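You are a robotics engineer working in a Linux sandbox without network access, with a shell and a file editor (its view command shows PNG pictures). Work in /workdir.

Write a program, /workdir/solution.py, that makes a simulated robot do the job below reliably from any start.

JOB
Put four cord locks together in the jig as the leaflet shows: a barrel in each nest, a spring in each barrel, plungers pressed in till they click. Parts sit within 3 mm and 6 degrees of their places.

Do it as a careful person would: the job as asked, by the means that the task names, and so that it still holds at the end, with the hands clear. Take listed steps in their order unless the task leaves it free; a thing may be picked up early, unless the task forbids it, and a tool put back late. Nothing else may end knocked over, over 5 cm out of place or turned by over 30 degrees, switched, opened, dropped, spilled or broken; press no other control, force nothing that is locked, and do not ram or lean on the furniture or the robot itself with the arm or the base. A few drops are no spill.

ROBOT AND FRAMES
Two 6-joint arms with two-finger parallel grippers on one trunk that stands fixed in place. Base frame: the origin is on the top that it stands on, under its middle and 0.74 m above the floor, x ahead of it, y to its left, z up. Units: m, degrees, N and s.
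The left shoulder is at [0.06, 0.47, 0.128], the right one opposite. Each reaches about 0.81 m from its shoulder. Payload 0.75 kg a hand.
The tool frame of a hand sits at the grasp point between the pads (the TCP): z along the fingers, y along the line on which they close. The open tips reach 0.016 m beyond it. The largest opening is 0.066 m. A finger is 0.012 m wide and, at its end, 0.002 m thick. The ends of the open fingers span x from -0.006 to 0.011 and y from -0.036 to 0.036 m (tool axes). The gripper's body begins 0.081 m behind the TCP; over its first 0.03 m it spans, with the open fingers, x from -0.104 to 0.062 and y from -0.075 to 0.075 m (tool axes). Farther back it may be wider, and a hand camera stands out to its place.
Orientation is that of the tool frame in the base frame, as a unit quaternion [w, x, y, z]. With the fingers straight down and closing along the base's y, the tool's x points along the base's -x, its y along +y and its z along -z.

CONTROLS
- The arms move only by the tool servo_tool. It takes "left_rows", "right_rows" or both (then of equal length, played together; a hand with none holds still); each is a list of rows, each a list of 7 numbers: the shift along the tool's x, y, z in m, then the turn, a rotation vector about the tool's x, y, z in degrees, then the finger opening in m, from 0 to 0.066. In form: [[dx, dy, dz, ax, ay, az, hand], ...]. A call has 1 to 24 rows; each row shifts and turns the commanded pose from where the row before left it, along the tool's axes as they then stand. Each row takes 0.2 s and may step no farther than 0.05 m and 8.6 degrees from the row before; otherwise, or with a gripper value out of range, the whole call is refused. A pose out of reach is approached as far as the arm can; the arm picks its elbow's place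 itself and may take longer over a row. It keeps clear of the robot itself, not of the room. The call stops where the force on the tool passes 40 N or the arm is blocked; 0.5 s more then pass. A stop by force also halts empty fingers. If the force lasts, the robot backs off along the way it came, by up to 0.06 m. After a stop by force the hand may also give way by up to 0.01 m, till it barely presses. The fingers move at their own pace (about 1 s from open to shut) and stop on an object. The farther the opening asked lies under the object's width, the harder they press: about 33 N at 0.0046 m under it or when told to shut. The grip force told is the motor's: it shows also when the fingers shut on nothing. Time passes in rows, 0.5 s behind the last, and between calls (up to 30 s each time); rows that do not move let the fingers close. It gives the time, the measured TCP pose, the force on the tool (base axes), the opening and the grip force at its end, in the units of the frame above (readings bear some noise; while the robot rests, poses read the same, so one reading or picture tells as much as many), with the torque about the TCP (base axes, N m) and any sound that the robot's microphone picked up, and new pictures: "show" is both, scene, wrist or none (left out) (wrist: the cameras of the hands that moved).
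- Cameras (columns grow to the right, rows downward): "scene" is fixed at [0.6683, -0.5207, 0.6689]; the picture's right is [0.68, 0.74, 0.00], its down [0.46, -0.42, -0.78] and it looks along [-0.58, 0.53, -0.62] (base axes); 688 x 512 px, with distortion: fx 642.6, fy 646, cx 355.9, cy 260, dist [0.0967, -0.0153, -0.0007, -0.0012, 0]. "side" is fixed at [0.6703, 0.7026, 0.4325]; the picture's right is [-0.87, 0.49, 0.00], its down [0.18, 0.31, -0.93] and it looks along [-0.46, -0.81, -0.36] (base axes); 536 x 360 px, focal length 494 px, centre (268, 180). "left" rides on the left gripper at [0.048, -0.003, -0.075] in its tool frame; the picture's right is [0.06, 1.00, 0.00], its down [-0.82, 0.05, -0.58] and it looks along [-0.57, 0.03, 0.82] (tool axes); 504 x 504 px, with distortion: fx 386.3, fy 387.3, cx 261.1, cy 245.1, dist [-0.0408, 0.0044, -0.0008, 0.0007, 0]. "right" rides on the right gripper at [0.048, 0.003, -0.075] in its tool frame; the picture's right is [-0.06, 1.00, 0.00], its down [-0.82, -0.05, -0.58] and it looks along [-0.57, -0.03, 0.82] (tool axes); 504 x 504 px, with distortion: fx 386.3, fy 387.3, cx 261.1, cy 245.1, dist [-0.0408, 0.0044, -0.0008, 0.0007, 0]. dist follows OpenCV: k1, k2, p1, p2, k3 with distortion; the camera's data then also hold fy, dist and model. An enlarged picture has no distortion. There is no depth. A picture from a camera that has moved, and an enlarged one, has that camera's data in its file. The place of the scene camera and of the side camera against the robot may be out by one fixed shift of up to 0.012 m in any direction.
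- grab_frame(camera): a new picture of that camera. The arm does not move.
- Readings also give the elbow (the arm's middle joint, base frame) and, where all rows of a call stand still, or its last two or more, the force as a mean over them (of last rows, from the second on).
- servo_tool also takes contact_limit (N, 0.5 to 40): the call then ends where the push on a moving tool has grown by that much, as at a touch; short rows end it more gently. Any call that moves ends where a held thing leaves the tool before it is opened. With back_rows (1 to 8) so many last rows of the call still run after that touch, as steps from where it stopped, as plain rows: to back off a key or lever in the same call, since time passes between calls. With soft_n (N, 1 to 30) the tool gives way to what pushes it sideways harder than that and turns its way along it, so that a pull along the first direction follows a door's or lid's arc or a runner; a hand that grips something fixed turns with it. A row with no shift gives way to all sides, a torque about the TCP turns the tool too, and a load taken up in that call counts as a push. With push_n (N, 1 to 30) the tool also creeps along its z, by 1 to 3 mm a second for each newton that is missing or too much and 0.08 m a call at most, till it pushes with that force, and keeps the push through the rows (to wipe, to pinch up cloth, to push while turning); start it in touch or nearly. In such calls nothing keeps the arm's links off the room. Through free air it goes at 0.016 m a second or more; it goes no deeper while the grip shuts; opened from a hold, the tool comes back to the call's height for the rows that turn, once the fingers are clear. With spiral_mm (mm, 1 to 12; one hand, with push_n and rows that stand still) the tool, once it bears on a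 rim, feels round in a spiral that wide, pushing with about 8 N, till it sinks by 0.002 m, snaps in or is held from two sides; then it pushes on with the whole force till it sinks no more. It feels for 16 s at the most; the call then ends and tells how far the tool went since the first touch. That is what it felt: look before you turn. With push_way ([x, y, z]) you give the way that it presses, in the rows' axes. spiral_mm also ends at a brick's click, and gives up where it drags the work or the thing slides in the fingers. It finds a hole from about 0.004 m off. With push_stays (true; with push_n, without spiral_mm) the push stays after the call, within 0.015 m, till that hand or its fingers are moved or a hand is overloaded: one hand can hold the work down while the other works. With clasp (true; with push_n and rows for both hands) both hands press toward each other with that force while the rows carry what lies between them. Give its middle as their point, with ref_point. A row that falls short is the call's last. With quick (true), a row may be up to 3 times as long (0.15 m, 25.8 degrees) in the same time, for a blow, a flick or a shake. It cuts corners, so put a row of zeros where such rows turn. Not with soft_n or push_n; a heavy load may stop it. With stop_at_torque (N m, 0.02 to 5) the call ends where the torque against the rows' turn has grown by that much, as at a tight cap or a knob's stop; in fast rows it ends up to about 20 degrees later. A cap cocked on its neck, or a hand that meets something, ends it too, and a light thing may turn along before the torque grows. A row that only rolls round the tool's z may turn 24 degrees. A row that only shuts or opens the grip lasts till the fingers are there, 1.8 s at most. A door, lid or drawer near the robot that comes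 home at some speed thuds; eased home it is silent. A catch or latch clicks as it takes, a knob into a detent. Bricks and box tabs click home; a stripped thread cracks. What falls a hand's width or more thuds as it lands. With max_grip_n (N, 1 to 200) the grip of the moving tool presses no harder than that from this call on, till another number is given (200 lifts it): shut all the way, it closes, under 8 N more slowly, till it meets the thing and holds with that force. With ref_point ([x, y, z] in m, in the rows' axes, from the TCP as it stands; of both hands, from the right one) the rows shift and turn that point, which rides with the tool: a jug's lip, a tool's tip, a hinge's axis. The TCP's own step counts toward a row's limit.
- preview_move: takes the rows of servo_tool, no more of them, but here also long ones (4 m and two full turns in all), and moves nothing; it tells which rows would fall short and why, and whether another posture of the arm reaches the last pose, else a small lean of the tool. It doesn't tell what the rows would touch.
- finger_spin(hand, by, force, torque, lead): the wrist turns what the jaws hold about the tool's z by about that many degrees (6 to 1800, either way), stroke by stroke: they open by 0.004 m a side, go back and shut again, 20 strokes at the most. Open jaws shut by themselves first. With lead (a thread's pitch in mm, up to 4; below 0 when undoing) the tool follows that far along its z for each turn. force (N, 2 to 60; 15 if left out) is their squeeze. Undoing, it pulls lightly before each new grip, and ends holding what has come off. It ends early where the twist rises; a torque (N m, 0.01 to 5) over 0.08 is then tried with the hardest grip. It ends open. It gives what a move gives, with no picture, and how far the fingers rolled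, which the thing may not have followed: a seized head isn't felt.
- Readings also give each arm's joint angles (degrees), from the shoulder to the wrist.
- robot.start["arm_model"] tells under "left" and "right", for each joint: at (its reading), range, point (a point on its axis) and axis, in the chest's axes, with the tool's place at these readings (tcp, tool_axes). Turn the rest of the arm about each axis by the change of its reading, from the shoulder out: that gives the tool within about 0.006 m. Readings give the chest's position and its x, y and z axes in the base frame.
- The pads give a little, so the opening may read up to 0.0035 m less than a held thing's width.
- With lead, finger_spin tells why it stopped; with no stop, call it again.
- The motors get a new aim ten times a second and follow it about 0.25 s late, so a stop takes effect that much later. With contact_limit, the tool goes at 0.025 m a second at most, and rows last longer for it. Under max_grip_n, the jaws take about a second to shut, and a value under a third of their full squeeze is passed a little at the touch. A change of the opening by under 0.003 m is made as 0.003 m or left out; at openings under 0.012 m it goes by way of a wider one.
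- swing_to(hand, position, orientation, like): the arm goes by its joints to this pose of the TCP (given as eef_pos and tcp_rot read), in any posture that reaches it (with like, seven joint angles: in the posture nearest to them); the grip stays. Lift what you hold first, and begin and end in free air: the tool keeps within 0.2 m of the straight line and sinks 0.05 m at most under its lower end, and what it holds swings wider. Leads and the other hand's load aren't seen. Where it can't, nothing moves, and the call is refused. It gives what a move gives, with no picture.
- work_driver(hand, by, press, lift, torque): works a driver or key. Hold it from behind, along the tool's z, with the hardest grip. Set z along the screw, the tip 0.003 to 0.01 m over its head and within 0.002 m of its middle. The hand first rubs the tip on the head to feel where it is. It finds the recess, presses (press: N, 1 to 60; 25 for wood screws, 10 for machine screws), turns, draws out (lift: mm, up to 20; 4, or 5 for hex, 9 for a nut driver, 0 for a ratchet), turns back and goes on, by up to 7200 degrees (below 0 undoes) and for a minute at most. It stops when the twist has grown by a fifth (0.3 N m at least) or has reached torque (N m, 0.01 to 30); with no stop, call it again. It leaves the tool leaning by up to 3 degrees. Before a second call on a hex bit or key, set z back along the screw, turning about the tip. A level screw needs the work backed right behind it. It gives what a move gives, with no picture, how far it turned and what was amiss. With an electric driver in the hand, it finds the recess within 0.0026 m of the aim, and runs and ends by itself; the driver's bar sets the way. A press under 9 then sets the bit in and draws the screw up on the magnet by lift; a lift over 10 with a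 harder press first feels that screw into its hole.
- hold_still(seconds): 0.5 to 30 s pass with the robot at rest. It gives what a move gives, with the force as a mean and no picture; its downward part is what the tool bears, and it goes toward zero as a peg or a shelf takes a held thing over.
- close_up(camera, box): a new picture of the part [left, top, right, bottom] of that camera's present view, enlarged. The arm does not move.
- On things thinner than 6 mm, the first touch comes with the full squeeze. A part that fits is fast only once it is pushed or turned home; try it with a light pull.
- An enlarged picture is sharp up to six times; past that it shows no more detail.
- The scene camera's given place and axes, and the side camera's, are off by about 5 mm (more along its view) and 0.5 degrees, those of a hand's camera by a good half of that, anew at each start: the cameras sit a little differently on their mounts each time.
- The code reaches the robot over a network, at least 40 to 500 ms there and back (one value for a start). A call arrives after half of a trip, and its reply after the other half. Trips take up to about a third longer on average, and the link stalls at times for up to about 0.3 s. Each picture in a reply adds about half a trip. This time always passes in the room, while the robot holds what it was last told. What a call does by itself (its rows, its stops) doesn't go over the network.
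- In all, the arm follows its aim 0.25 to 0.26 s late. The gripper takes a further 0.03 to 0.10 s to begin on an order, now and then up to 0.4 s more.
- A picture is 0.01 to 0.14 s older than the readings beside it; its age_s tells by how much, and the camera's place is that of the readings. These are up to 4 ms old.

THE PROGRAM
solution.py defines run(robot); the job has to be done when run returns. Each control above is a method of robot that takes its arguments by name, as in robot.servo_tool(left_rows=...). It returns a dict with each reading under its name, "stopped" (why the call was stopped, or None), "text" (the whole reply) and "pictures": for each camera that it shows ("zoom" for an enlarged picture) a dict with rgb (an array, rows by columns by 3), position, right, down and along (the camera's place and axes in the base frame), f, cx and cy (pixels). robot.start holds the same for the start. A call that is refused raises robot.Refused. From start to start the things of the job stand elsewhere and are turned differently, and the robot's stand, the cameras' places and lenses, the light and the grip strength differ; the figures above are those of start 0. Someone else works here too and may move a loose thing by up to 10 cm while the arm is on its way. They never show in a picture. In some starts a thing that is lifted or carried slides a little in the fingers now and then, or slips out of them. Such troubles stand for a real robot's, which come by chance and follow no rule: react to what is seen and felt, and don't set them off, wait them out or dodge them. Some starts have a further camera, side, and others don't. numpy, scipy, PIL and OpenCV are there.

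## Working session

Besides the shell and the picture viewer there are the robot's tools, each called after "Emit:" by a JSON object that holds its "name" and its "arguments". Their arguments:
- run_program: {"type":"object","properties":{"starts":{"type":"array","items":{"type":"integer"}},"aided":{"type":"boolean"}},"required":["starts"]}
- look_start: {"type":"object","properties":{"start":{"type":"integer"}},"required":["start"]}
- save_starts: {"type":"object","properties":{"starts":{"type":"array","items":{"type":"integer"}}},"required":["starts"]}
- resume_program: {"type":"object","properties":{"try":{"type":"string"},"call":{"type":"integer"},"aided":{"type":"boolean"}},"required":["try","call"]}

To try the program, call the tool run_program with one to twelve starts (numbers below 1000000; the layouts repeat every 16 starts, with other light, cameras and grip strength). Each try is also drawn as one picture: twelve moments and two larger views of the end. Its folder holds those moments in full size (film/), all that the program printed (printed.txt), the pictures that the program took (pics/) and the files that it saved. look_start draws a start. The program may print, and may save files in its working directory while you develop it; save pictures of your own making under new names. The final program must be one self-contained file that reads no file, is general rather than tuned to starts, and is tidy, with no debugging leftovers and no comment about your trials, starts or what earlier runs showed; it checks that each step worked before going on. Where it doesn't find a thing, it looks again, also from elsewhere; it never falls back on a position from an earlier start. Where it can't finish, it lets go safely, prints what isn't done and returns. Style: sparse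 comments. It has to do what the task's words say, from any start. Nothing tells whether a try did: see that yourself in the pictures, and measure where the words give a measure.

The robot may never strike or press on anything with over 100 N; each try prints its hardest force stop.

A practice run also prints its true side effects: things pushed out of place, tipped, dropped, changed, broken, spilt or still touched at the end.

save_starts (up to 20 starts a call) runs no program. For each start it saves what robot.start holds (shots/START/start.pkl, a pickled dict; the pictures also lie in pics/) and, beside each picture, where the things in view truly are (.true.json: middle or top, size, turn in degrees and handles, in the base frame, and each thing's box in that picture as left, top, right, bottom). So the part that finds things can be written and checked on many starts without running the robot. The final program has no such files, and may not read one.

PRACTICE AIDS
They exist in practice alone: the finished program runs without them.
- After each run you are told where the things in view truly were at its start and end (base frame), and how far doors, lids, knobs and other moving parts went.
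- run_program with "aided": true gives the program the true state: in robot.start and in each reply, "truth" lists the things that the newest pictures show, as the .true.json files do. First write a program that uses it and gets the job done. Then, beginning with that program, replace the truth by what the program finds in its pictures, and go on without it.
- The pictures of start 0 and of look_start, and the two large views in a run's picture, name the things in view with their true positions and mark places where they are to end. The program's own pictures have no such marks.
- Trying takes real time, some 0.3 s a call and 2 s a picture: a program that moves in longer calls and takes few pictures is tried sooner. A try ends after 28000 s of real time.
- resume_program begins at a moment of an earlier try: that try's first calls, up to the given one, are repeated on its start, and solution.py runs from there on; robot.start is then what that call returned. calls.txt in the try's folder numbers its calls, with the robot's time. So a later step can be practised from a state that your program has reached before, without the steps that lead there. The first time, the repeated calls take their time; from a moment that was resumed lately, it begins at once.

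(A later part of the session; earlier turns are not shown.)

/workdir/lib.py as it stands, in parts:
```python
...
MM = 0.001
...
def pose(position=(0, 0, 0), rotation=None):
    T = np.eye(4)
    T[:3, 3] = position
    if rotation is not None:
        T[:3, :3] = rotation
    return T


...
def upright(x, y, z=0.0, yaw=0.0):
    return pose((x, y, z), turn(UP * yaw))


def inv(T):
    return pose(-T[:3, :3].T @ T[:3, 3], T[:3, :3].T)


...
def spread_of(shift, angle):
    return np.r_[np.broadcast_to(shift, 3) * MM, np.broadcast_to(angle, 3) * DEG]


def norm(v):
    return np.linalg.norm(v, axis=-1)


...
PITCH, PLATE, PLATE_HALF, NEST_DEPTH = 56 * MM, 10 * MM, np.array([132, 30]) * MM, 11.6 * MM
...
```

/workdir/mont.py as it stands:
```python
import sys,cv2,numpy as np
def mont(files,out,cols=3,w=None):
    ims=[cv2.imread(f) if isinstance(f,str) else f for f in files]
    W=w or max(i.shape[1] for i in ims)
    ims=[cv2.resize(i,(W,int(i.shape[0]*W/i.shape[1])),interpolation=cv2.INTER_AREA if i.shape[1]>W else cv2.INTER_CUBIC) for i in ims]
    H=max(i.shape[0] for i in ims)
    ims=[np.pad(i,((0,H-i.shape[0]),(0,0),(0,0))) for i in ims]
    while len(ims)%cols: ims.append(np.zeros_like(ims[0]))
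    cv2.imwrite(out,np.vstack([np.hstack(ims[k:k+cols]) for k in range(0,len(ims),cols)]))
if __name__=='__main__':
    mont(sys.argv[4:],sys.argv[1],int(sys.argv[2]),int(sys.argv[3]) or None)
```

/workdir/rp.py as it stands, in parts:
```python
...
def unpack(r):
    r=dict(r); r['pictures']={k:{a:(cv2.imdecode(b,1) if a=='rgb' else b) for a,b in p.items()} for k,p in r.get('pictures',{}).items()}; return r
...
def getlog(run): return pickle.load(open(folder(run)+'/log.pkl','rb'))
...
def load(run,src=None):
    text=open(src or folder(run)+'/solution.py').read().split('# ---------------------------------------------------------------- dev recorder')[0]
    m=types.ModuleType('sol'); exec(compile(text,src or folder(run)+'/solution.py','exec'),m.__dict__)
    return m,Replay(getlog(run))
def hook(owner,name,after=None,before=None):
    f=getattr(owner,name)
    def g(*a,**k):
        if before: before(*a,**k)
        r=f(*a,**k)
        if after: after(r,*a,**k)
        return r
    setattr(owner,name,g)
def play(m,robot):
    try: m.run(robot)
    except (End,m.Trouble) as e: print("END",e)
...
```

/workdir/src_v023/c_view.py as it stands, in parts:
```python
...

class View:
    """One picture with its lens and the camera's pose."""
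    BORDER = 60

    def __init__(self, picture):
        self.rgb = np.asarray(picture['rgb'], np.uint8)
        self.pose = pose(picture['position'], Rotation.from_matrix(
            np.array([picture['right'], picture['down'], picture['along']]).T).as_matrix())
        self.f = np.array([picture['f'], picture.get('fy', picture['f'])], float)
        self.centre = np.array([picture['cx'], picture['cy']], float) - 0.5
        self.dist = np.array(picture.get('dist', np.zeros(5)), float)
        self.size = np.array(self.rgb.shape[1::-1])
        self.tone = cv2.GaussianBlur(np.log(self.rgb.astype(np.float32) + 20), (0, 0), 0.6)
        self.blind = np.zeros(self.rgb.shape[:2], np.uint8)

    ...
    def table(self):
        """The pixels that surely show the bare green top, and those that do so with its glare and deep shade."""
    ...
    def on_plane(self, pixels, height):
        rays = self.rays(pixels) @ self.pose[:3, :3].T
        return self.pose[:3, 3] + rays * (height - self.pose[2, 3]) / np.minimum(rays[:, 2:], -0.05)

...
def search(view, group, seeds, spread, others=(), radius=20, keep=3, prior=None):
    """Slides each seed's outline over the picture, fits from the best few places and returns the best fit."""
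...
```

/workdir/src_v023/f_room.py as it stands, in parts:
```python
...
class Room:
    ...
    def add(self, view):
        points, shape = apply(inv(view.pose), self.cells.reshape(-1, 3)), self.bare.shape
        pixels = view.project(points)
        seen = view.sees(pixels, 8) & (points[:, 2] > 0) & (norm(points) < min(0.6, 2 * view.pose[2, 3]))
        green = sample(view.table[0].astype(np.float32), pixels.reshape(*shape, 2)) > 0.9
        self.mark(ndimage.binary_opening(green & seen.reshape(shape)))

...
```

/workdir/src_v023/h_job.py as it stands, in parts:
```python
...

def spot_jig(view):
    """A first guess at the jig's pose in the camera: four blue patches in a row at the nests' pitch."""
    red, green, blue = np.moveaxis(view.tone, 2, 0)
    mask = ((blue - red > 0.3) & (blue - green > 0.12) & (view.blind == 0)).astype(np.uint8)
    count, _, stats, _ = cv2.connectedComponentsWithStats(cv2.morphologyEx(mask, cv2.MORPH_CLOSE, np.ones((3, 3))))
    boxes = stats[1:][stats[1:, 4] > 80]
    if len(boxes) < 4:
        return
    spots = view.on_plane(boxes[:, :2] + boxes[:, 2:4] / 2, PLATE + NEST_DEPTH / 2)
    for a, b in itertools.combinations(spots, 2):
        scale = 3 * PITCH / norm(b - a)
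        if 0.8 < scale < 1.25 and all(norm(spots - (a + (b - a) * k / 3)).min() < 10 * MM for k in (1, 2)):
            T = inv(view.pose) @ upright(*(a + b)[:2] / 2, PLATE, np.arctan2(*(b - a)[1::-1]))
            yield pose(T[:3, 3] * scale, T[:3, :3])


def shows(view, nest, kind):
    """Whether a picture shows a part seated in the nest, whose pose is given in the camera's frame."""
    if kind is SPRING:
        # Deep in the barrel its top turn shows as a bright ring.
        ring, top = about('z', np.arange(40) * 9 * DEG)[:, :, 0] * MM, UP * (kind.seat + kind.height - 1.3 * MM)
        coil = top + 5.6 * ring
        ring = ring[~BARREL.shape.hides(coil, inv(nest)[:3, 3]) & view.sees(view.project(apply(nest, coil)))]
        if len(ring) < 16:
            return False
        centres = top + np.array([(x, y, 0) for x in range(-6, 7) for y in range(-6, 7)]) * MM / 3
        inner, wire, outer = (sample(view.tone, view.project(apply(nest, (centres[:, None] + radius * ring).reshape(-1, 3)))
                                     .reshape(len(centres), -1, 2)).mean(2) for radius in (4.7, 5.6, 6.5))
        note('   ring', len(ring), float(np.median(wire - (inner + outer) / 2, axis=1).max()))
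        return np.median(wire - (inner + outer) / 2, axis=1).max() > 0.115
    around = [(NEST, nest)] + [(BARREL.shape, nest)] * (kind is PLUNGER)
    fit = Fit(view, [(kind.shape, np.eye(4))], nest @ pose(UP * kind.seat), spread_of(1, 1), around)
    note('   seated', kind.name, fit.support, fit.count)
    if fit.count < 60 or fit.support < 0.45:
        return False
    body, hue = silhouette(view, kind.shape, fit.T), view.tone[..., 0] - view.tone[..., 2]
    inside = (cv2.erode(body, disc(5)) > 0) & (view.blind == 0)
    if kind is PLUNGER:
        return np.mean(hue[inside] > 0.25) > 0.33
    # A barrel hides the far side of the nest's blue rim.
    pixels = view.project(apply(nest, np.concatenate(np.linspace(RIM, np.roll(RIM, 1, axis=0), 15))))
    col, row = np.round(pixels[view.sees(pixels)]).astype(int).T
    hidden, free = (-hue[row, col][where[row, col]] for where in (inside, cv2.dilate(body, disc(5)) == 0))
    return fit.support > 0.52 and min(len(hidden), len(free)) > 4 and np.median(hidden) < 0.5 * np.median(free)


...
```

View /workdir/tmp/o.png

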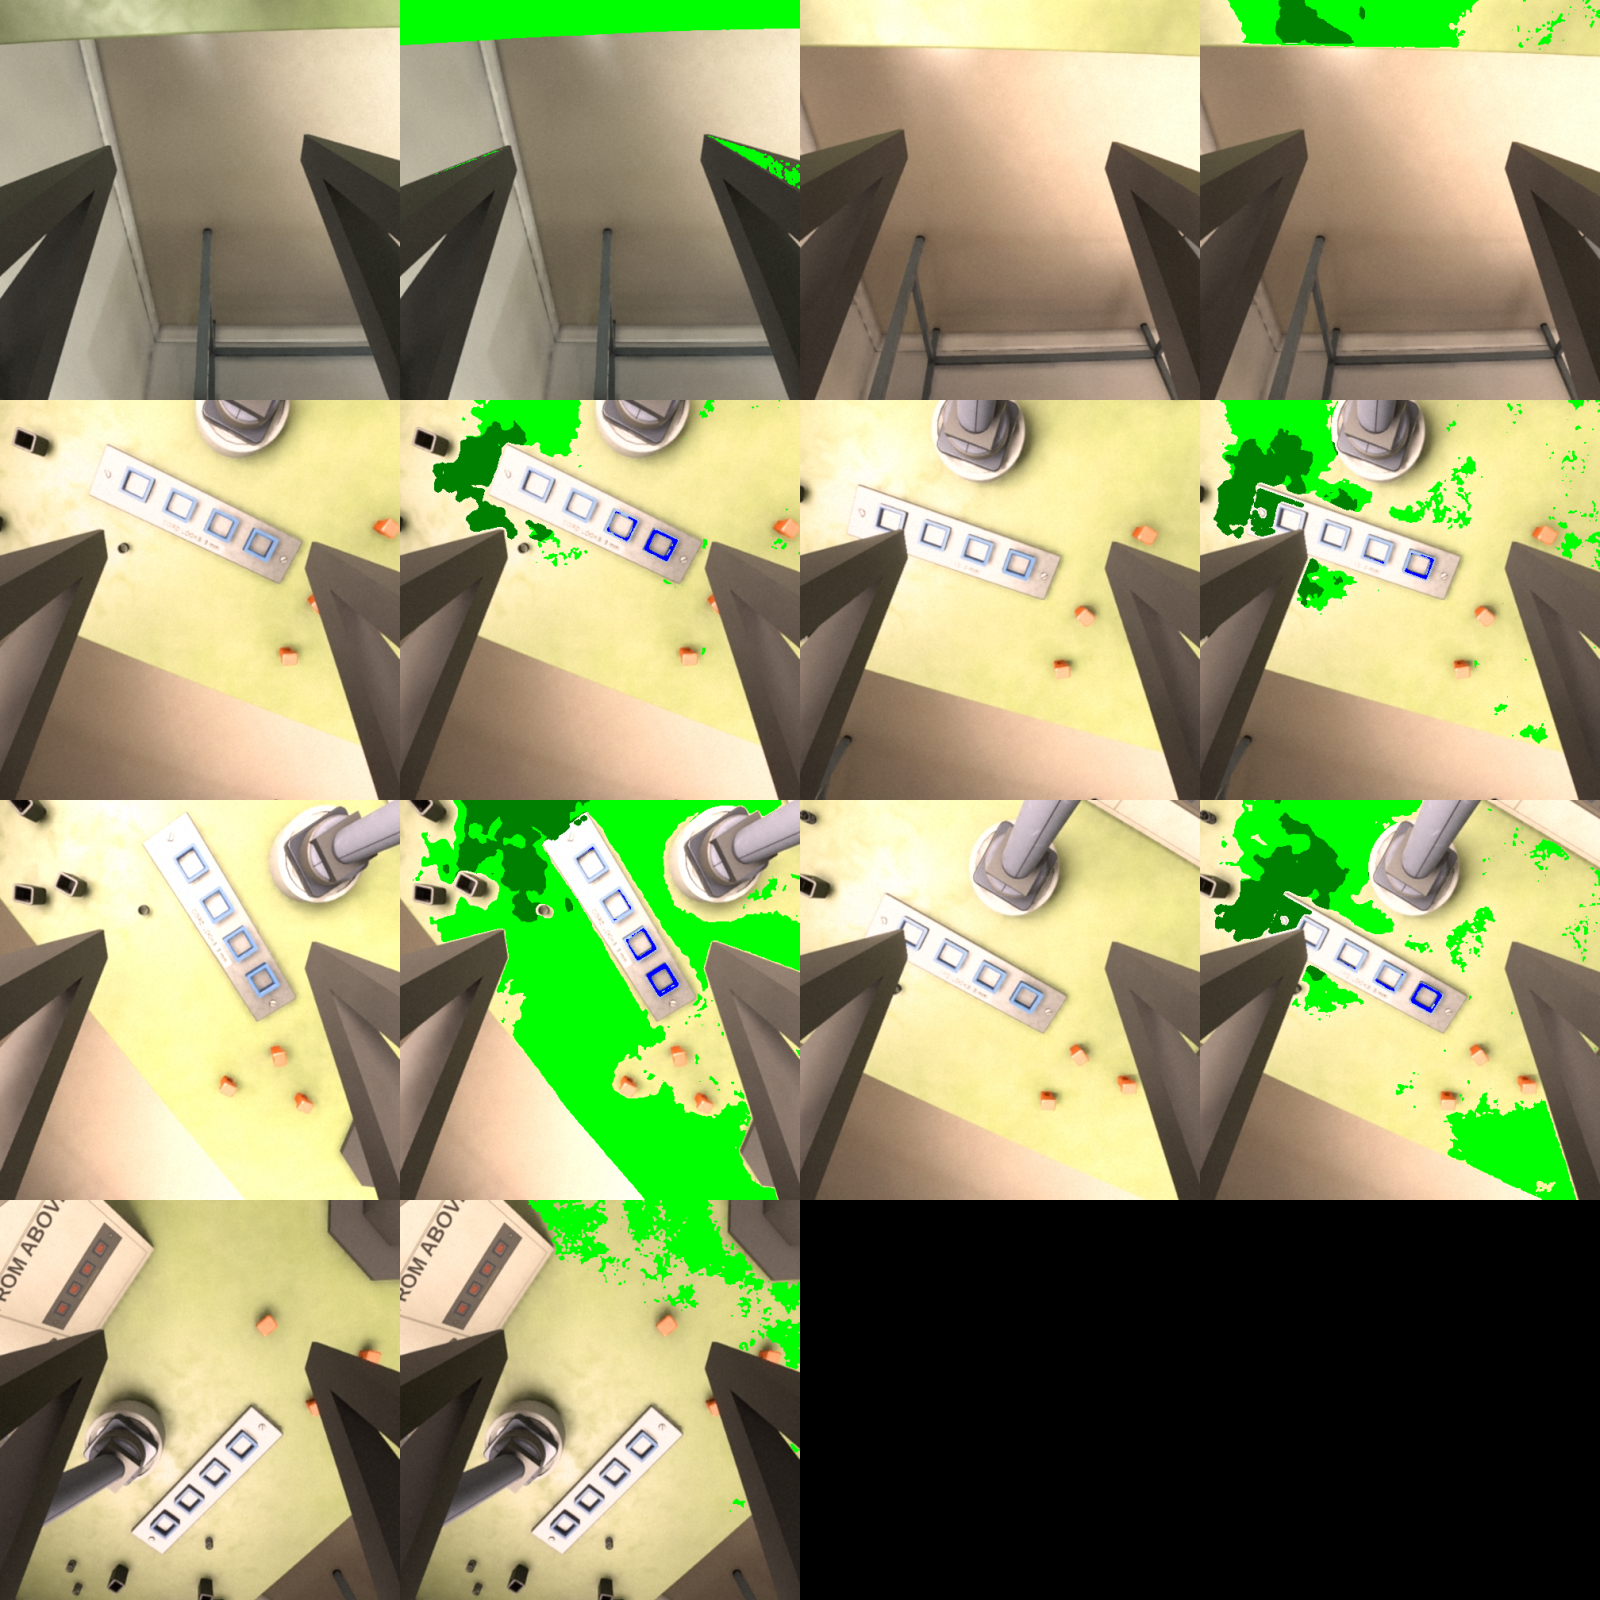

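Emit:
{"name": "save_starts", "arguments": {"starts": [1020,1021,1022,1023,1024,1025,1026,1027,1028,1029,1030,1031,1032,1033,1034,1035,1036,1037,1038,1039]}}

```text
shots/1020: start.pkl, pics/000_scene.true.json, pics/000_right.true.json, pics/000_left.true.json, pics/000_side.true.json
shots/1021: start.pkl, pics/000_scene.true.json, pics/000_right.true.json, pics/000_left.true.json, pics/000_side.true.json
shots/1022: start.pkl, pics/000_scene.true.json, pics/000_right.true.json, pics/000_left.true.json, pics/000_side.true.json
shots/1023: start.pkl, pics/000_scene.true.json, pics/000_right.true.json, pics/000_left.true.json, pics/000_side.true.json
shots/1024: start.pkl, pics/000_scene.true.json, pics/000_right.true.json, pics/000_left.true.json, pics/000_side.true.json
shots/1025: start.pkl, pics/000_scene.true.json, pics/000_right.true.json, pics/000_left.true.json, pics/000_side.true.json
shots/1026: start.pkl, pics/000_scene.true.json, pics/000_right.true.json, pics/000_left.true.json, pics/000_side.true.json
shots/1027: start.pkl, pics/000_scene.true.json, pics/000_right.true.json, pics/000_left.true.json, pics/000_side.true.json
shots/1028: start.pkl, pics/000_scene.true.json, pics/000_right.true.json, pics/000_left.true.json, pics/000_side.true.json
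shots/1029: start.pkl, pics/000_scene.true.json, pics/000_right.true.json, pics/000_left.true.json, pics/000_side.true.json
shots/1030: start.pkl, pics/000_scene.true.json, pics/000_right.true.json, pics/000_left.true.json, pics/000_side.true.json
shots/1031: start.pkl, pics/000_scene.true.json, pics/000_right.true.json, pics/000_left.true.json, pics/000_side.true.json
shots/1032: start.pkl, pics/000_scene.true.json, pics/000_right.true.json, pics/000_left.true.json, pics/000_side.true.json
shots/1033: start.pkl, pics/000_scene.true.json, pics/000_right.true.json, pics/000_left.true.json, pics/000_side.true.json
shots/1034: start.pkl, pics/000_scene.true.json, pics/000_right.true.json, pics/000_left.true.json, pics/000_side.true.json
shots/1035: start.pkl, pics/000_scene.true.json, pics/000_right.true.json, pics/000_left.true.json, pics/000_side.true.json
shots/1036: start.pkl, pics/000_scene.true.json, pics/000_right.true.json, pics/000_left.true.json, pics/000_side.true.json
shots/1037: start.pkl, pics/000_scene.true.json, pics/000_right.true.json, pics/000_left.true.json, pics/000_side.true.json
shots/1038: start.pkl, pics/000_scene.true.json, pics/000_right.true.json, pics/000_left.true.json, pics/000_side.true.json
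shots/1039: start.pkl, pics/000_scene.true.json, pics/000_right.true.json, pics/000_left.true.json, pics/000_side.true.json
```

Emit:
{"name": "save_starts", "arguments": {"starts": [1040,1041,1042,1043,1044,1045,1046,1047,1048,1049,1050,1051,1052,1053,1054,1055,1056,1057,1058,1059]}}

```text
shots/1040: start.pkl, pics/000_scene.true.json, pics/000_right.true.json, pics/000_left.true.json, pics/000_side.true.json
shots/1041: start.pkl, pics/000_scene.true.json, pics/000_right.true.json, pics/000_left.true.json, pics/000_side.true.json
shots/1042: start.pkl, pics/000_scene.true.json, pics/000_right.true.json, pics/000_left.true.json, pics/000_side.true.json
shots/1043: start.pkl, pics/000_scene.true.json, pics/000_right.true.json, pics/000_left.true.json, pics/000_side.true.json
shots/1044: start.pkl, pics/000_scene.true.json, pics/000_right.true.json, pics/000_left.true.json, pics/000_side.true.json
shots/1045: start.pkl, pics/000_scene.true.json, pics/000_right.true.json, pics/000_left.true.json, pics/000_side.true.json
shots/1046: start.pkl, pics/000_scene.true.json, pics/000_right.true.json, pics/000_left.true.json, pics/000_side.true.json
shots/1047: start.pkl, pics/000_scene.true.json, pics/000_right.true.json, pics/000_left.true.json, pics/000_side.true.json
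shots/1048: start.pkl, pics/000_scene.true.json, pics/000_right.true.json, pics/000_left.true.json, pics/000_side.true.json
shots/1049: start.pkl, pics/000_scene.true.json, pics/000_right.true.json, pics/000_left.true.json, pics/000_side.true.json
shots/1050: start.pkl, pics/000_scene.true.json, pics/000_right.true.json, pics/000_left.true.json, pics/000_side.true.json
shots/1051: start.pkl, pics/000_scene.true.json, pics/000_right.true.json, pics/000_left.true.json, pics/000_side.true.json
shots/1052: start.pkl, pics/000_scene.true.json, pics/000_right.true.json, pics/000_left.true.json, pics/000_side.true.json
shots/1053: start.pkl, pics/000_scene.true.json, pics/000_right.true.json, pics/000_left.true.json, pics/000_side.true.json
shots/1054: start.pkl, pics/000_scene.true.json, pics/000_right.true.json, pics/000_left.true.json, pics/000_side.true.json
shots/1055: start.pkl, pics/000_scene.true.json, pics/000_right.true.json, pics/000_left.true.json, pics/000_side.true.json
shots/1056: start.pkl, pics/000_scene.true.json, pics/000_right.true.json, pics/000_left.true.json, pics/000_side.true.json
shots/1057: start.pkl, pics/000_scene.true.json, pics/000_right.true.json, pics/000_left.true.json, pics/000_side.true.json
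shots/1058: start.pkl, pics/000_scene.true.json, pics/000_right.true.json, pics/000_left.true.json, pics/000_side.true.json
shots/1059: start.pkl, pics/000_scene.true.json, pics/000_right.true.json, pics/000_left.true.json, pics/000_side.true.json
```

```bash
cd /workdir && cat > tmp/cast.py <<'E'
import glob,cv2,numpy as np,re,os,pickle
np.set_printoptions(precision=2,suppress=True,linewidth=200)
rows=[]
seen=set()
for d in sorted(glob.glob('runs/0*_start*'),reverse=True):
    s=int(d.split('start')[1])
    if s in seen: continue
    ok=False
    for cam in ('left','right'):
        fs=sorted(glob.glob(f'{d}/pics/*_{cam}.png'),key=lambda f:int(os.path.basename(f).split('_')[0]))[1:9]
        if len(fs)<5: continue
        ok=True; st=[]
        for f in fs:
            rgb=cv2.imread(f)[...,::-1]
            t=cv2.GaussianBlur(np.log(rgb.astype(np.float32)+20),(0,0),1.4); r,g,b=np.moveaxis(t,2,0)
            tint=g-(r+b)/2; m=(tint>0.08); m[300:,:130]=0; m[300:,400:]=0
            if m.mean()<0.05: continue
            fin=np.r_[t[380:470,40:70].reshape(-1,3),t[380:470,460:490].reshape(-1,3)]
            st.append([np.median((r-g)[m]),np.median((g-b)[m]),np.median(tint[m]),np.median(rgb[...,1][m]),np.median(fin[:,0]-fin[:,1]),np.median(fin[:,1]-fin[:,2]),np.percentile((r-g)[m],90)])
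        rows.append([s,cam=='right',*np.median(st,axis=0)])
    if ok: seen.add(s)
rows=np.array(rows); pickle.dump(rows,open('tmp/cast.pkl','wb'))
print(len(rows)); print('start right  r-g g-b tint G  fin r-g, g-b, r-g90')
o=rows[np.argsort(-rows[:,2])]; print(o[:10]); print(o[-6:]); print('mean',rows.mean(0),'\nsd',rows.std(0))
print(rows[np.argsort(rows[:,4])][:5]); print(rows[np.argsort(rows[:,5])][[0,1,2,-3,-2,-1]])
print(np.corrcoef(rows[:,[2,3,4,5,6,7]].T))
E
./py tmp/cast.py
cat > tmp/m60.py <<'E'
import glob,cv2,numpy as np
from mont import mont
ims=[]
for s in range(1000,1060):
    for c in('left','right'):
        im=cv2.imread(f'shots/{s}/pics/000_{c}.png'); cv2.putText(im,f'{s}{c[0]}',(150,480),0,2,(0,255,255),4); ims.append(im)
mont(ims,'tmp/o.png',14,120)
E
./py tmp/m60.py
```

```text
91
start right  r-g g-b tint G  fin r-g, g-b, r-g90
[[ 38.     0.     0.04   0.34   0.15 236.     0.12   0.14   0.06]
 [  0.     1.     0.01   0.36   0.17 167.5    0.06   0.09   0.02]
 [  7.     1.     0.01   0.32   0.16 185.     0.07   0.12   0.02]
 [ 28.     1.    -0.     0.39   0.19 150.     0.06   0.12   0.02]
 [ 13.     0.    -0.     0.42   0.21 103.     0.06   0.13   0.01]
 [  0.     0.    -0.01   0.37   0.19 150.     0.04   0.1    0.  ]
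 [ 35.     0.    -0.01   0.34   0.17 186.5    0.06   0.11   0.02]
 [ 19.     1.    -0.02   0.34   0.18 158.     0.07   0.11   0.  ]
 [ 21.     0.    -0.02   0.29   0.16 181.     0.05   0.1   -0.  ]
 [ 36.     1.    -0.03   0.34   0.18 171.     0.02   0.21  -0.  ]]
[[ 23.     1.    -0.1    0.26   0.18 193.5   -0.04   0.08  -0.07]
 [  9.     0.    -0.1    0.26   0.18 200.5   -0.03   0.07  -0.07]
 [ 40.     0.    -0.11   0.23   0.17 183.    -0.03   0.06  -0.08]
 [ 33.     0.    -0.12   0.23   0.18 193.5   -0.05   0.07  -0.1 ]
 [  6.     1.    -0.16   0.26   0.21 169.5   -0.09   0.06  -0.12]
 [ 22.     1.    -0.2    0.18   0.19 162.5   -0.12  -0.02  -0.17]]
mean [ 22.44   0.49  -0.06   0.29   0.18 174.25   0.     0.09  -0.04] 
sd [13.46  0.5   0.03  0.04  0.02 31.1   0.03  0.03  0.03]
[[ 42.     0.    -0.06   0.24   0.15 211.     0.     0.06  -0.05]
 [ 20.     1.    -0.05   0.26   0.15 175.5   -0.     0.13  -0.02]
 [ 38.     0.     0.04   0.34   0.15 236.     0.12   0.14   0.06]
 [  4.     1.    -0.08   0.23   0.15 160.5   -0.02   0.08  -0.06]
 [  2.     1.    -0.08   0.23   0.16 186.5   -0.01   0.08  -0.06]]
[[ 26.     0.    -0.06   0.33   0.19  95.5    0.02   0.06  -0.04]
 [ 13.     0.    -0.     0.42   0.21 103.     0.06   0.13   0.01]
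 [ 26.     1.    -0.05   0.32   0.19 106.5    0.01   0.1   -0.04]
 [ 31.     0.    -0.07   0.25   0.16 219.    -0.02   0.09  -0.05]
 [ 24.     1.    -0.09   0.28   0.19 224.    -0.02   0.08  -0.05]
 [ 38.     0.     0.04   0.34   0.15 236.     0.12   0.14   0.06]]
[[ 1.    0.67 -0.16 -0.12  0.95  0.49]
 [ 0.67  1.    0.63 -0.43  0.65  0.41]
 [-0.16  0.63  1.   -0.45 -0.13  0.01]
 [-0.12 -0.43 -0.45  1.   -0.16  0.19]
 [ 0.95  0.65 -0.13 -0.16  1.    0.43]
 [ 0.49  0.41  0.01  0.19  0.43  1.  ]]
```

View /workdir/tmp/o.png

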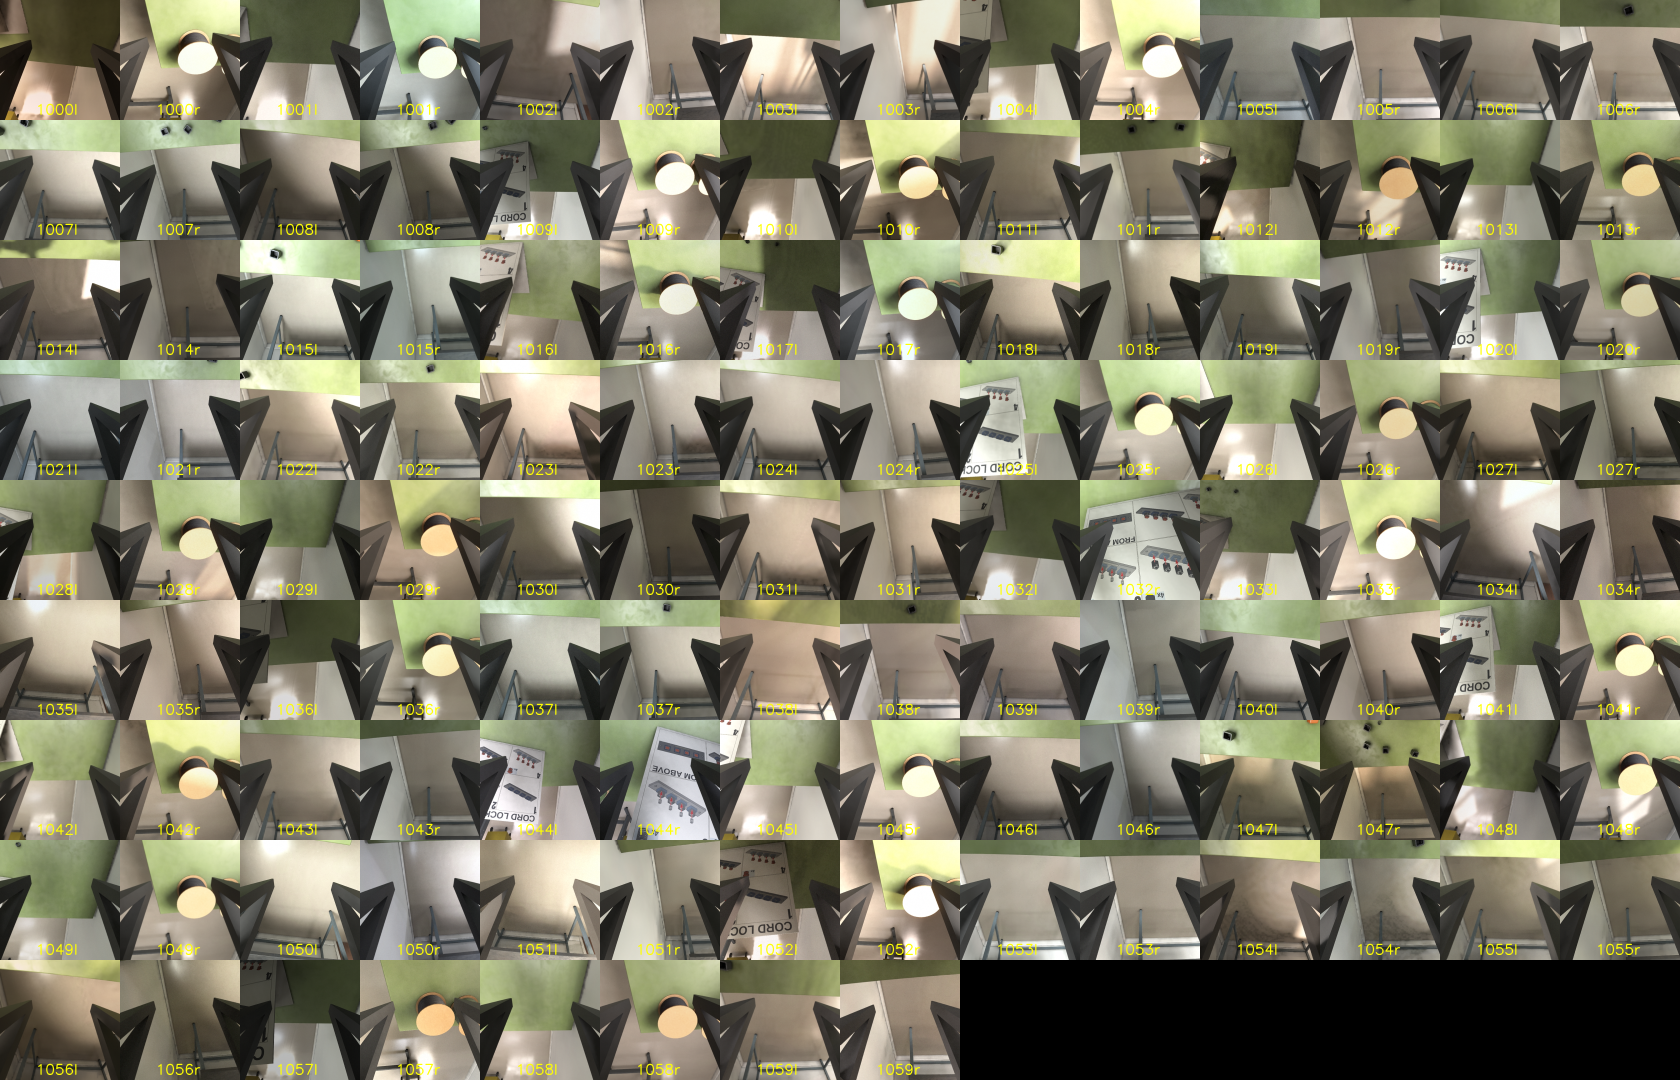

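```bash
cd /workdir && python3 - <<'E'
import re
p='src/c_view.py'; s=open(p).read()
s=s.replace('''class View:
    """One picture with its lens and the camera's pose."""''','''def balanced(rgb):
    """The log of a picture's colours, with its cast taken out by the hue of the green top. White stays white."""
    tone = cv2.GaussianBlur(np.log(rgb.astype(np.float32) + 20), (0, 0), 0.6)
    red, green, blue = cv2.split(cv2.blur(tone, (5, 5))[::3, ::3])
    top = green - (red + blue) / 2 > 0.1
    warmth = np.clip(np.median((red - green)[top]) + 0.06, -0.2, 0.2) if top.mean() > 0.02 else 0
    return tone + np.clip((np.log(275) - tone.min(2, keepdims=True)) / 0.3, 0, 1).astype(np.float32) * np.float32([-warmth, 0, warmth])


class View:
    """One picture with its lens and the camera's pose."""''')
s=s.replace("self.tone = cv2.GaussianBlur(np.log(self.rgb.astype(np.float32) + 20), (0, 0), 0.6)","self.tone = balanced(self.rgb)")
open(p,'w').write(s)
p='src/h_job.py'; s=open(p).read()
old=s[s.index('def spot_jig'):s.index('def shows')]
new='''def spot_jig(view):
    """First guesses at the jig's pose in the camera: four blue patches in a row at the nests' pitch."""
    red, green, blue = np.moveaxis(view.tone, 2, 0)
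    blueness = np.minimum(blue - red, 2.5 * (blue - green)) * (view.blind == 0)
    # Glare makes the nests pale.
    for least in (0.3, 0.2, 0.12, 0.06):
        mask = cv2.morphologyEx((blueness > least).astype(np.uint8), cv2.MORPH_CLOSE, np.ones((3, 3)))
        boxes = cv2.connectedComponentsWithStats(mask)[2][1:]
        boxes = boxes[(boxes[:, 4] > 80) & (boxes[:, 2:4].max(1) < 120)]
        if len(boxes) < 4:
            continue
        spots = view.on_plane(boxes[:, :2] + boxes[:, 2:4] / 2, PLATE + NEST_DEPTH / 2)
        for a, b in itertools.combinations(spots, 2):
            scale = 3 * PITCH / norm(b - a)
            if 0.8 < scale < 1.25 and all(norm(spots - (a + (b - a) * k / 3)).min() < 10 * MM for k in (1, 2)):
                T = inv(view.pose) @ upright(*(a + b)[:2] / 2, PLATE, np.arctan2(*(b - a)[1::-1]))
                yield pose(T[:3, 3] * scale, T[:3, :3])


'''
s=s.replace(old,new); open(p,'w').write(s)
E
./build.sh && cat > tmp/s38.py <<'E'
from rp import *
m,robot=load('023_start38'); m.note=lambda *a:None
views=[]
hook(m.Bench,'see_jig',before=lambda b,arm,v:views.append((robot.n,v,arm.mount.copy(),arm.opening)))
play(m,robot)
n2,_=load('023_start38','lib.py')
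log=getlog('023_start38')
ims=[]
for n,v0,mount,op in views:
    v=n2.View(unpack(log[n][2])['pictures']['left']); v.pose=v0.pose; v.blind=v0.blind
    t=time.time(); seeds=list(n2.spot_jig(v))
    fit=n2.search(v,[(n2.NEST,k) for k in n2.NESTS],seeds,n2.spread_of(10,3),radius=40,keep=6)
    print(n,len(seeds),fit and (round(fit.support,2),fit.count,(v.pose@fit.T)[:3,3]*1000),round(time.time()-t,1))
    b=np.clip(np.exp(v.tone)-20,0,255).astype(np.uint8)[...,::-1].copy(); c=b.copy(); c[v.table[1]]=(0,128,0); c[v.table[0]]=(0,255,0)
    if len(ims)<16: ims+=[b,c]
mont(ims,'tmp/o.png',4,380)
E
./py tmp/s38.py
```

```text
1746 lib.py
Stopped: the jig was not found
Not done: the barrel in nest 1, the barrel in nest 2, the barrel in nest 3, the barrel in nest 4, the spring in nest 1, the spring in nest 2, the spring in nest 3, the spring in nest 4, the plunger in nest 1, the plunger in nest 2, the plunger in nest 3, the plunger in nest 4
10 4 (0.74, 318, array([118.41,  -2.79,   9.29])) 0.2
13 4 (0.62, 321, array([119.16,  -0.18,  11.4 ])) 0.2
16 2 (0.62, 273, array([120.15,   1.31,   0.16])) 0.1
19 0 None 0.0
22 4 (0.71, 307, array([116.99,  -4.02,   7.35])) 0.2
25 3 (0.83, 295, array([116.46,   1.18,   9.66])) 0.1
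28 4 (0.53, 271, array([107.41,  -9.2 , -31.25])) 0.2
31 0 None 0.0
34 4 (0.76, 315, array([117.85,  -4.08,  10.42])) 0.1
37 4 (0.47, 346, array([119.91,  -3.91,   6.41])) 0.2
40 3 (0.78, 313, array([116.17,   0.48,  10.06])) 0.1
43 0 None 0.0
46 0 None 0.0
49 0 None 0.0
52 4 (0.7, 245, array([122.29,   4.88,  12.45])) 0.2
55 4 (0.52, 184, array([143.72,   1.23,  13.75])) 0.2
58 0 None 0.0
61 4 (0.76, 338, array([124.77,  -5.77,  10.87])) 0.2
64 0 None 0.0
67 0 None 0.0
70 0 None 0.0
73 1 (0.44, 116, array([-404.93, -280.14,   45.14])) 0.2
76 4 (0.69, 236, array([123.17,   6.31,  10.96])) 0.2
79 0 None 0.0
```

View /workdir/tmp/o.png

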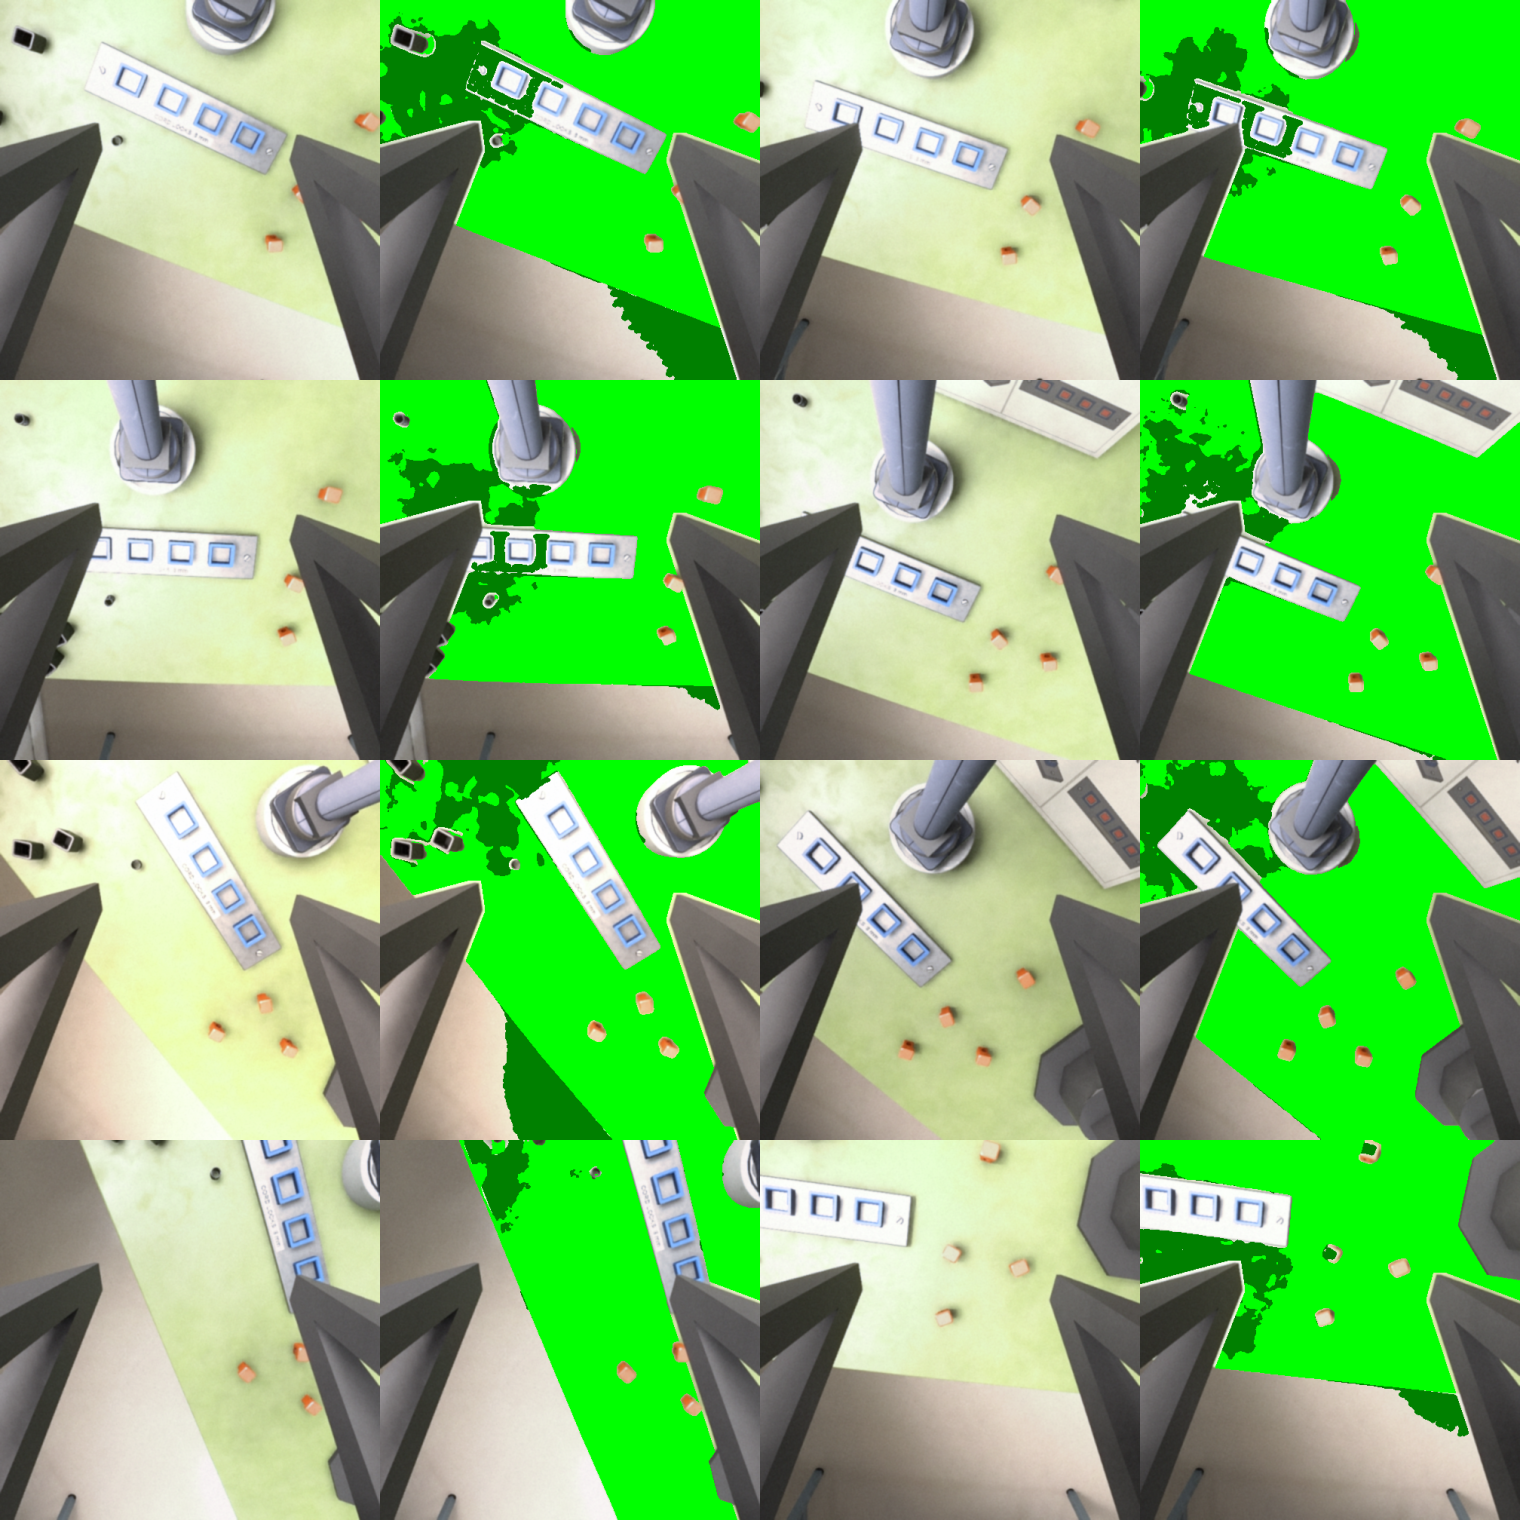

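```bash
cd /workdir && cat tmp/ev3.py; cat tmp/pres5.py; cat tmp/collect2.py; ls tmp/vs2 | wc -l
```

```text
from rp import *
import lib as m,os,sys,collections
from multiprocessing import Pool
K={'barrel':m.BARREL,'spring':m.SPRING,'plunger':m.PLUNGER}
def views():
    D=[]
    for d in pickle.load(open('tmp/views.pkl','rb')):
        d=dict(d); d['old']=1; d['known']=[]; D.append(d)
    for f in sorted(glob.glob('tmp/vs/*.pkl')): D+=pickle.load(open(f,'rb'))[:36]
    for f in sorted(glob.glob('tmp/vs2/*.pkl')): D+=pickle.load(open(f,'rb'))[0]
    return D
def mk(d):
    if 'old' in d:
        v=m.View(d['pic']); v.blind=d['blind']; v.pose=d['final']; taken=np.zeros_like(v.blind)
        for n in m.NESTS: taken|=m.silhouette(v,m.NEST,m.inv(v.pose)@d['jig']@n)
    else:
        v=m.View(dict(d['pic'],rgb=cv2.imdecode(d['pic']['rgb'],1))); un=lambda a:np.unpackbits(a).reshape(504,504)
        v.blind=un(d['blind']); v.pose=d['final']; taken=un(d['taken'])
    return v,taken
def one(i):
    d=D[i]; v,taken=mk(d); R=[];miss=[]
    T=[(t['name'].split()[-1],np.array(t['centre']),t['yaw']) for t in d['truth'] if t['name'].split()[-1] in K and t['centre'][2]<0.0185]
    got=set()
    table=v.table[int(os.environ.get('MASK',1))]
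    for p in m.find_parts(v,table,d["jig"],taken,[m.Part(K[k],t,ds) for k,t,ds in d['known']] if KNOWN else [],THOR):
        j=int(np.argmin([m.norm(p.middle[:2]-t[1][:2]) for t in T])) if T else None; e=m.norm(p.middle[:2]-T[j][1][:2]) if T else 1
        lab=T[j][0] if e<0.012 else ('near' if e<0.025 else 'none')
        if lab==p.kind.name: got.add(j)
        R.append(dict(i=i,kind=p.kind.name,lab=lab,score=p.score,st=p.standing,e=e,dist=p.distance,T=m.inv(v.pose)@p.T))
    for j,t in enumerate(T):
        k=K[t[0]]; P=m.inv(v.pose)@m.upright(*t[1][:2],0,t[2]*m.DEG); px=v.project(m.apply(P,k.shape.vertices))
        if j not in got and P[2,3]>0.05 and v.sees(px,8).all() and m.norm(P[:3,3])<0.40:
            f=m.fit_part(v,k,t[1],0,k.rests[:1])
            miss.append(dict(i=i,kind=t[0],T=f.T if f else P,dist=m.norm(P[:3,3]),sup=f.support if f else 0,so=m.stands_out(v,table,k,f.T) if f else 0))
    return R,miss
if __name__=='__main__':
    KNOWN,THOR=int(sys.argv[1]),int(sys.argv[2]); D=views(); t0=time.time()
    out=Pool(2).map(one,range(len(D))); R=sum([o[0] for o in out],[]); M=sum([o[1] for o in out],[])
    pickle.dump((R,M),open('tmp/ev3.pkl','wb'))
    print(time.time()-t0,len(D),'missed',collections.Counter(x['kind'] for x in M)); print(sorted(collections.Counter((x['kind'],x['lab'],bool(x['st'])) for x in R).items()))
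    ims=[]
    for x in [x for x in R if x['kind']!=x['lab'] or not x['st']][:36]+M[:48]:
        v,_=mk(D[x['i']]); ims.append(cv2.resize(draw(m,v,[([(K[x['kind']].shape,np.eye(4))],x['T'])],3,'auto',''),(125,125)))
        cv2.putText(ims[-1],'F %s %.2f %.2f'%(x['kind'][:1],x['score'],x['dist']) if 'score' in x else 'M%s %.2f %.2f %.2f'%(x['kind'][:1],x['sup'],x['so'],x['dist']),(1,11),0,0.37,(0,255,255)); cv2.putText(ims[-1],str(x['i']),(1,121),0,0.37,(0,255,255))
    mont(ims,'tmp/o.png',12,125)
from rp import *
import lib as m, collections
sys.path.insert(0,'tmp'); import pres
m.note=lambda *a:None
R=pickle.load(open('tmp/pres.pkl','rb')); S={}
for f in glob.glob('tmp/vs2/*.pkl'):
    for d in pickle.load(open(f,'rb'))[1]: S[d['run'],d['n']]=d
c=collections.Counter()
for r in R:
    d=S[r[5],r[6]]; x=m.shows(pres.mk(d),d['T']@m.NESTS[r[7]],pres.K[r[0]]); c[r[0],r[1],bool(x),r[3]>=(25 if r[0]=='spring' else 60)]+=1
for k in sorted(c): print(k,c[k])
from rp import *
import sys,os
os.makedirs('tmp/vs2',exist_ok=True)
for run in sys.argv[1:]:
    m,robot=load(run); m.note=lambda *a:None
    robot.log=robot.log[:520] if run=='016_start12' else robot.log
    D=[]; G={}; S=[]
    def add(r,s,view,sure=True):
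        if not sure: return
        pixels, sharp = s.shown(view, view.pose, s.cells.reshape(-1, 3))
        pixels, sharp = pixels.reshape(*s.bare.shape, 2), sharp.reshape(s.bare.shape)
        G['g']=G.get('g',False)|m.ndimage.binary_opening((m.sample(m.table_mask(view).astype(np.float32), pixels) > 0.9) & (sharp > 0))
    def bef(s,arm,view,*a,**k):
        jig=m.inv(view.pose)@s.calibration.jig(); taken=np.zeros_like(view.blind)
        for shape,T in [(shape,jig@place) for shape,place in s.jig_group()]+s.in_hand(arm): taken|=m.silhouette(view,shape,T)
        D.append(dict(run=run,n=robot.n,pic=robot.log[robot.n][2]['pictures'][arm.name],final=view.pose.copy(),blind=np.packbits(view.blind),taken=np.packbits(cv2.dilate(taken,m.disc(7))),
                      truth=things(robot.last),known=[(p.kind.name,p.T.copy(),p.distance) for p in s.parts],jig=s.calibration.jig(),green=G['g'].copy(),bare=s.room.bare.copy()))
    def sj(r,s,arm,view):
        S.append(dict(run=run,n=robot.n,pic=robot.log[robot.n][2]['pictures'][arm.name],final=view.pose.copy(),blind=np.packbits(view.blind),T=None if r is None else r.T.copy(),
                      filled=[[k.name for k in f] for f in s.filled],truth=things(robot.last),load=arm.load and (arm.load.name,m.inv(arm.mount)@arm.hold),by=sys._getframe(2).f_code.co_name,jig=s.calibration.jig()))
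    hook(m.Bench,'see_parts',before=bef); hook(m.Room,'add',after=add); hook(m.Bench,'see_jig',after=sj)
    try: play(m,robot)
    except Exception as e: print('ERR',e)
    print(run,len(D),len(S),robot.n,len(robot.log),flush=True); pickle.dump((D,S),open(f'tmp/vs2/{run}.pkl','wb'))
10
```

```bash
cd /workdir && (OMP_NUM_THREADS=1 OPENBLAS_NUM_THREADS=1 ./py tmp/ev3.py 1 0; PYTHONPATH=$PYTHONPATH:tmp ./py tmp/pres5.py) 2>&1 | tail -30
```

```text
194.48787760734558 795 missed Counter({'spring': 32, 'barrel': 13, 'plunger': 7})
[(('barrel', 'barrel', True), 510), (('barrel', 'near', True), 14), (('plunger', 'near', True), 4), (('plunger', 'plunger', True), 536), (('spring', 'barrel', True), 2), (('spring', 'near', True), 24), (('spring', 'spring', True), 658)]
('barrel', False, False, False) 82
('barrel', False, False, True) 178
('barrel', True, False, False) 65
('barrel', True, False, True) 3
('barrel', True, True, True) 88
('plunger', False, False, False) 61
('plunger', False, False, True) 76
('plunger', True, False, False) 31
('plunger', True, True, True) 76
('spring', False, False, False) 121
('spring', False, False, True) 35
('spring', True, False, False) 67
('spring', True, True, False) 27
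('spring', True, True, True) 43
```

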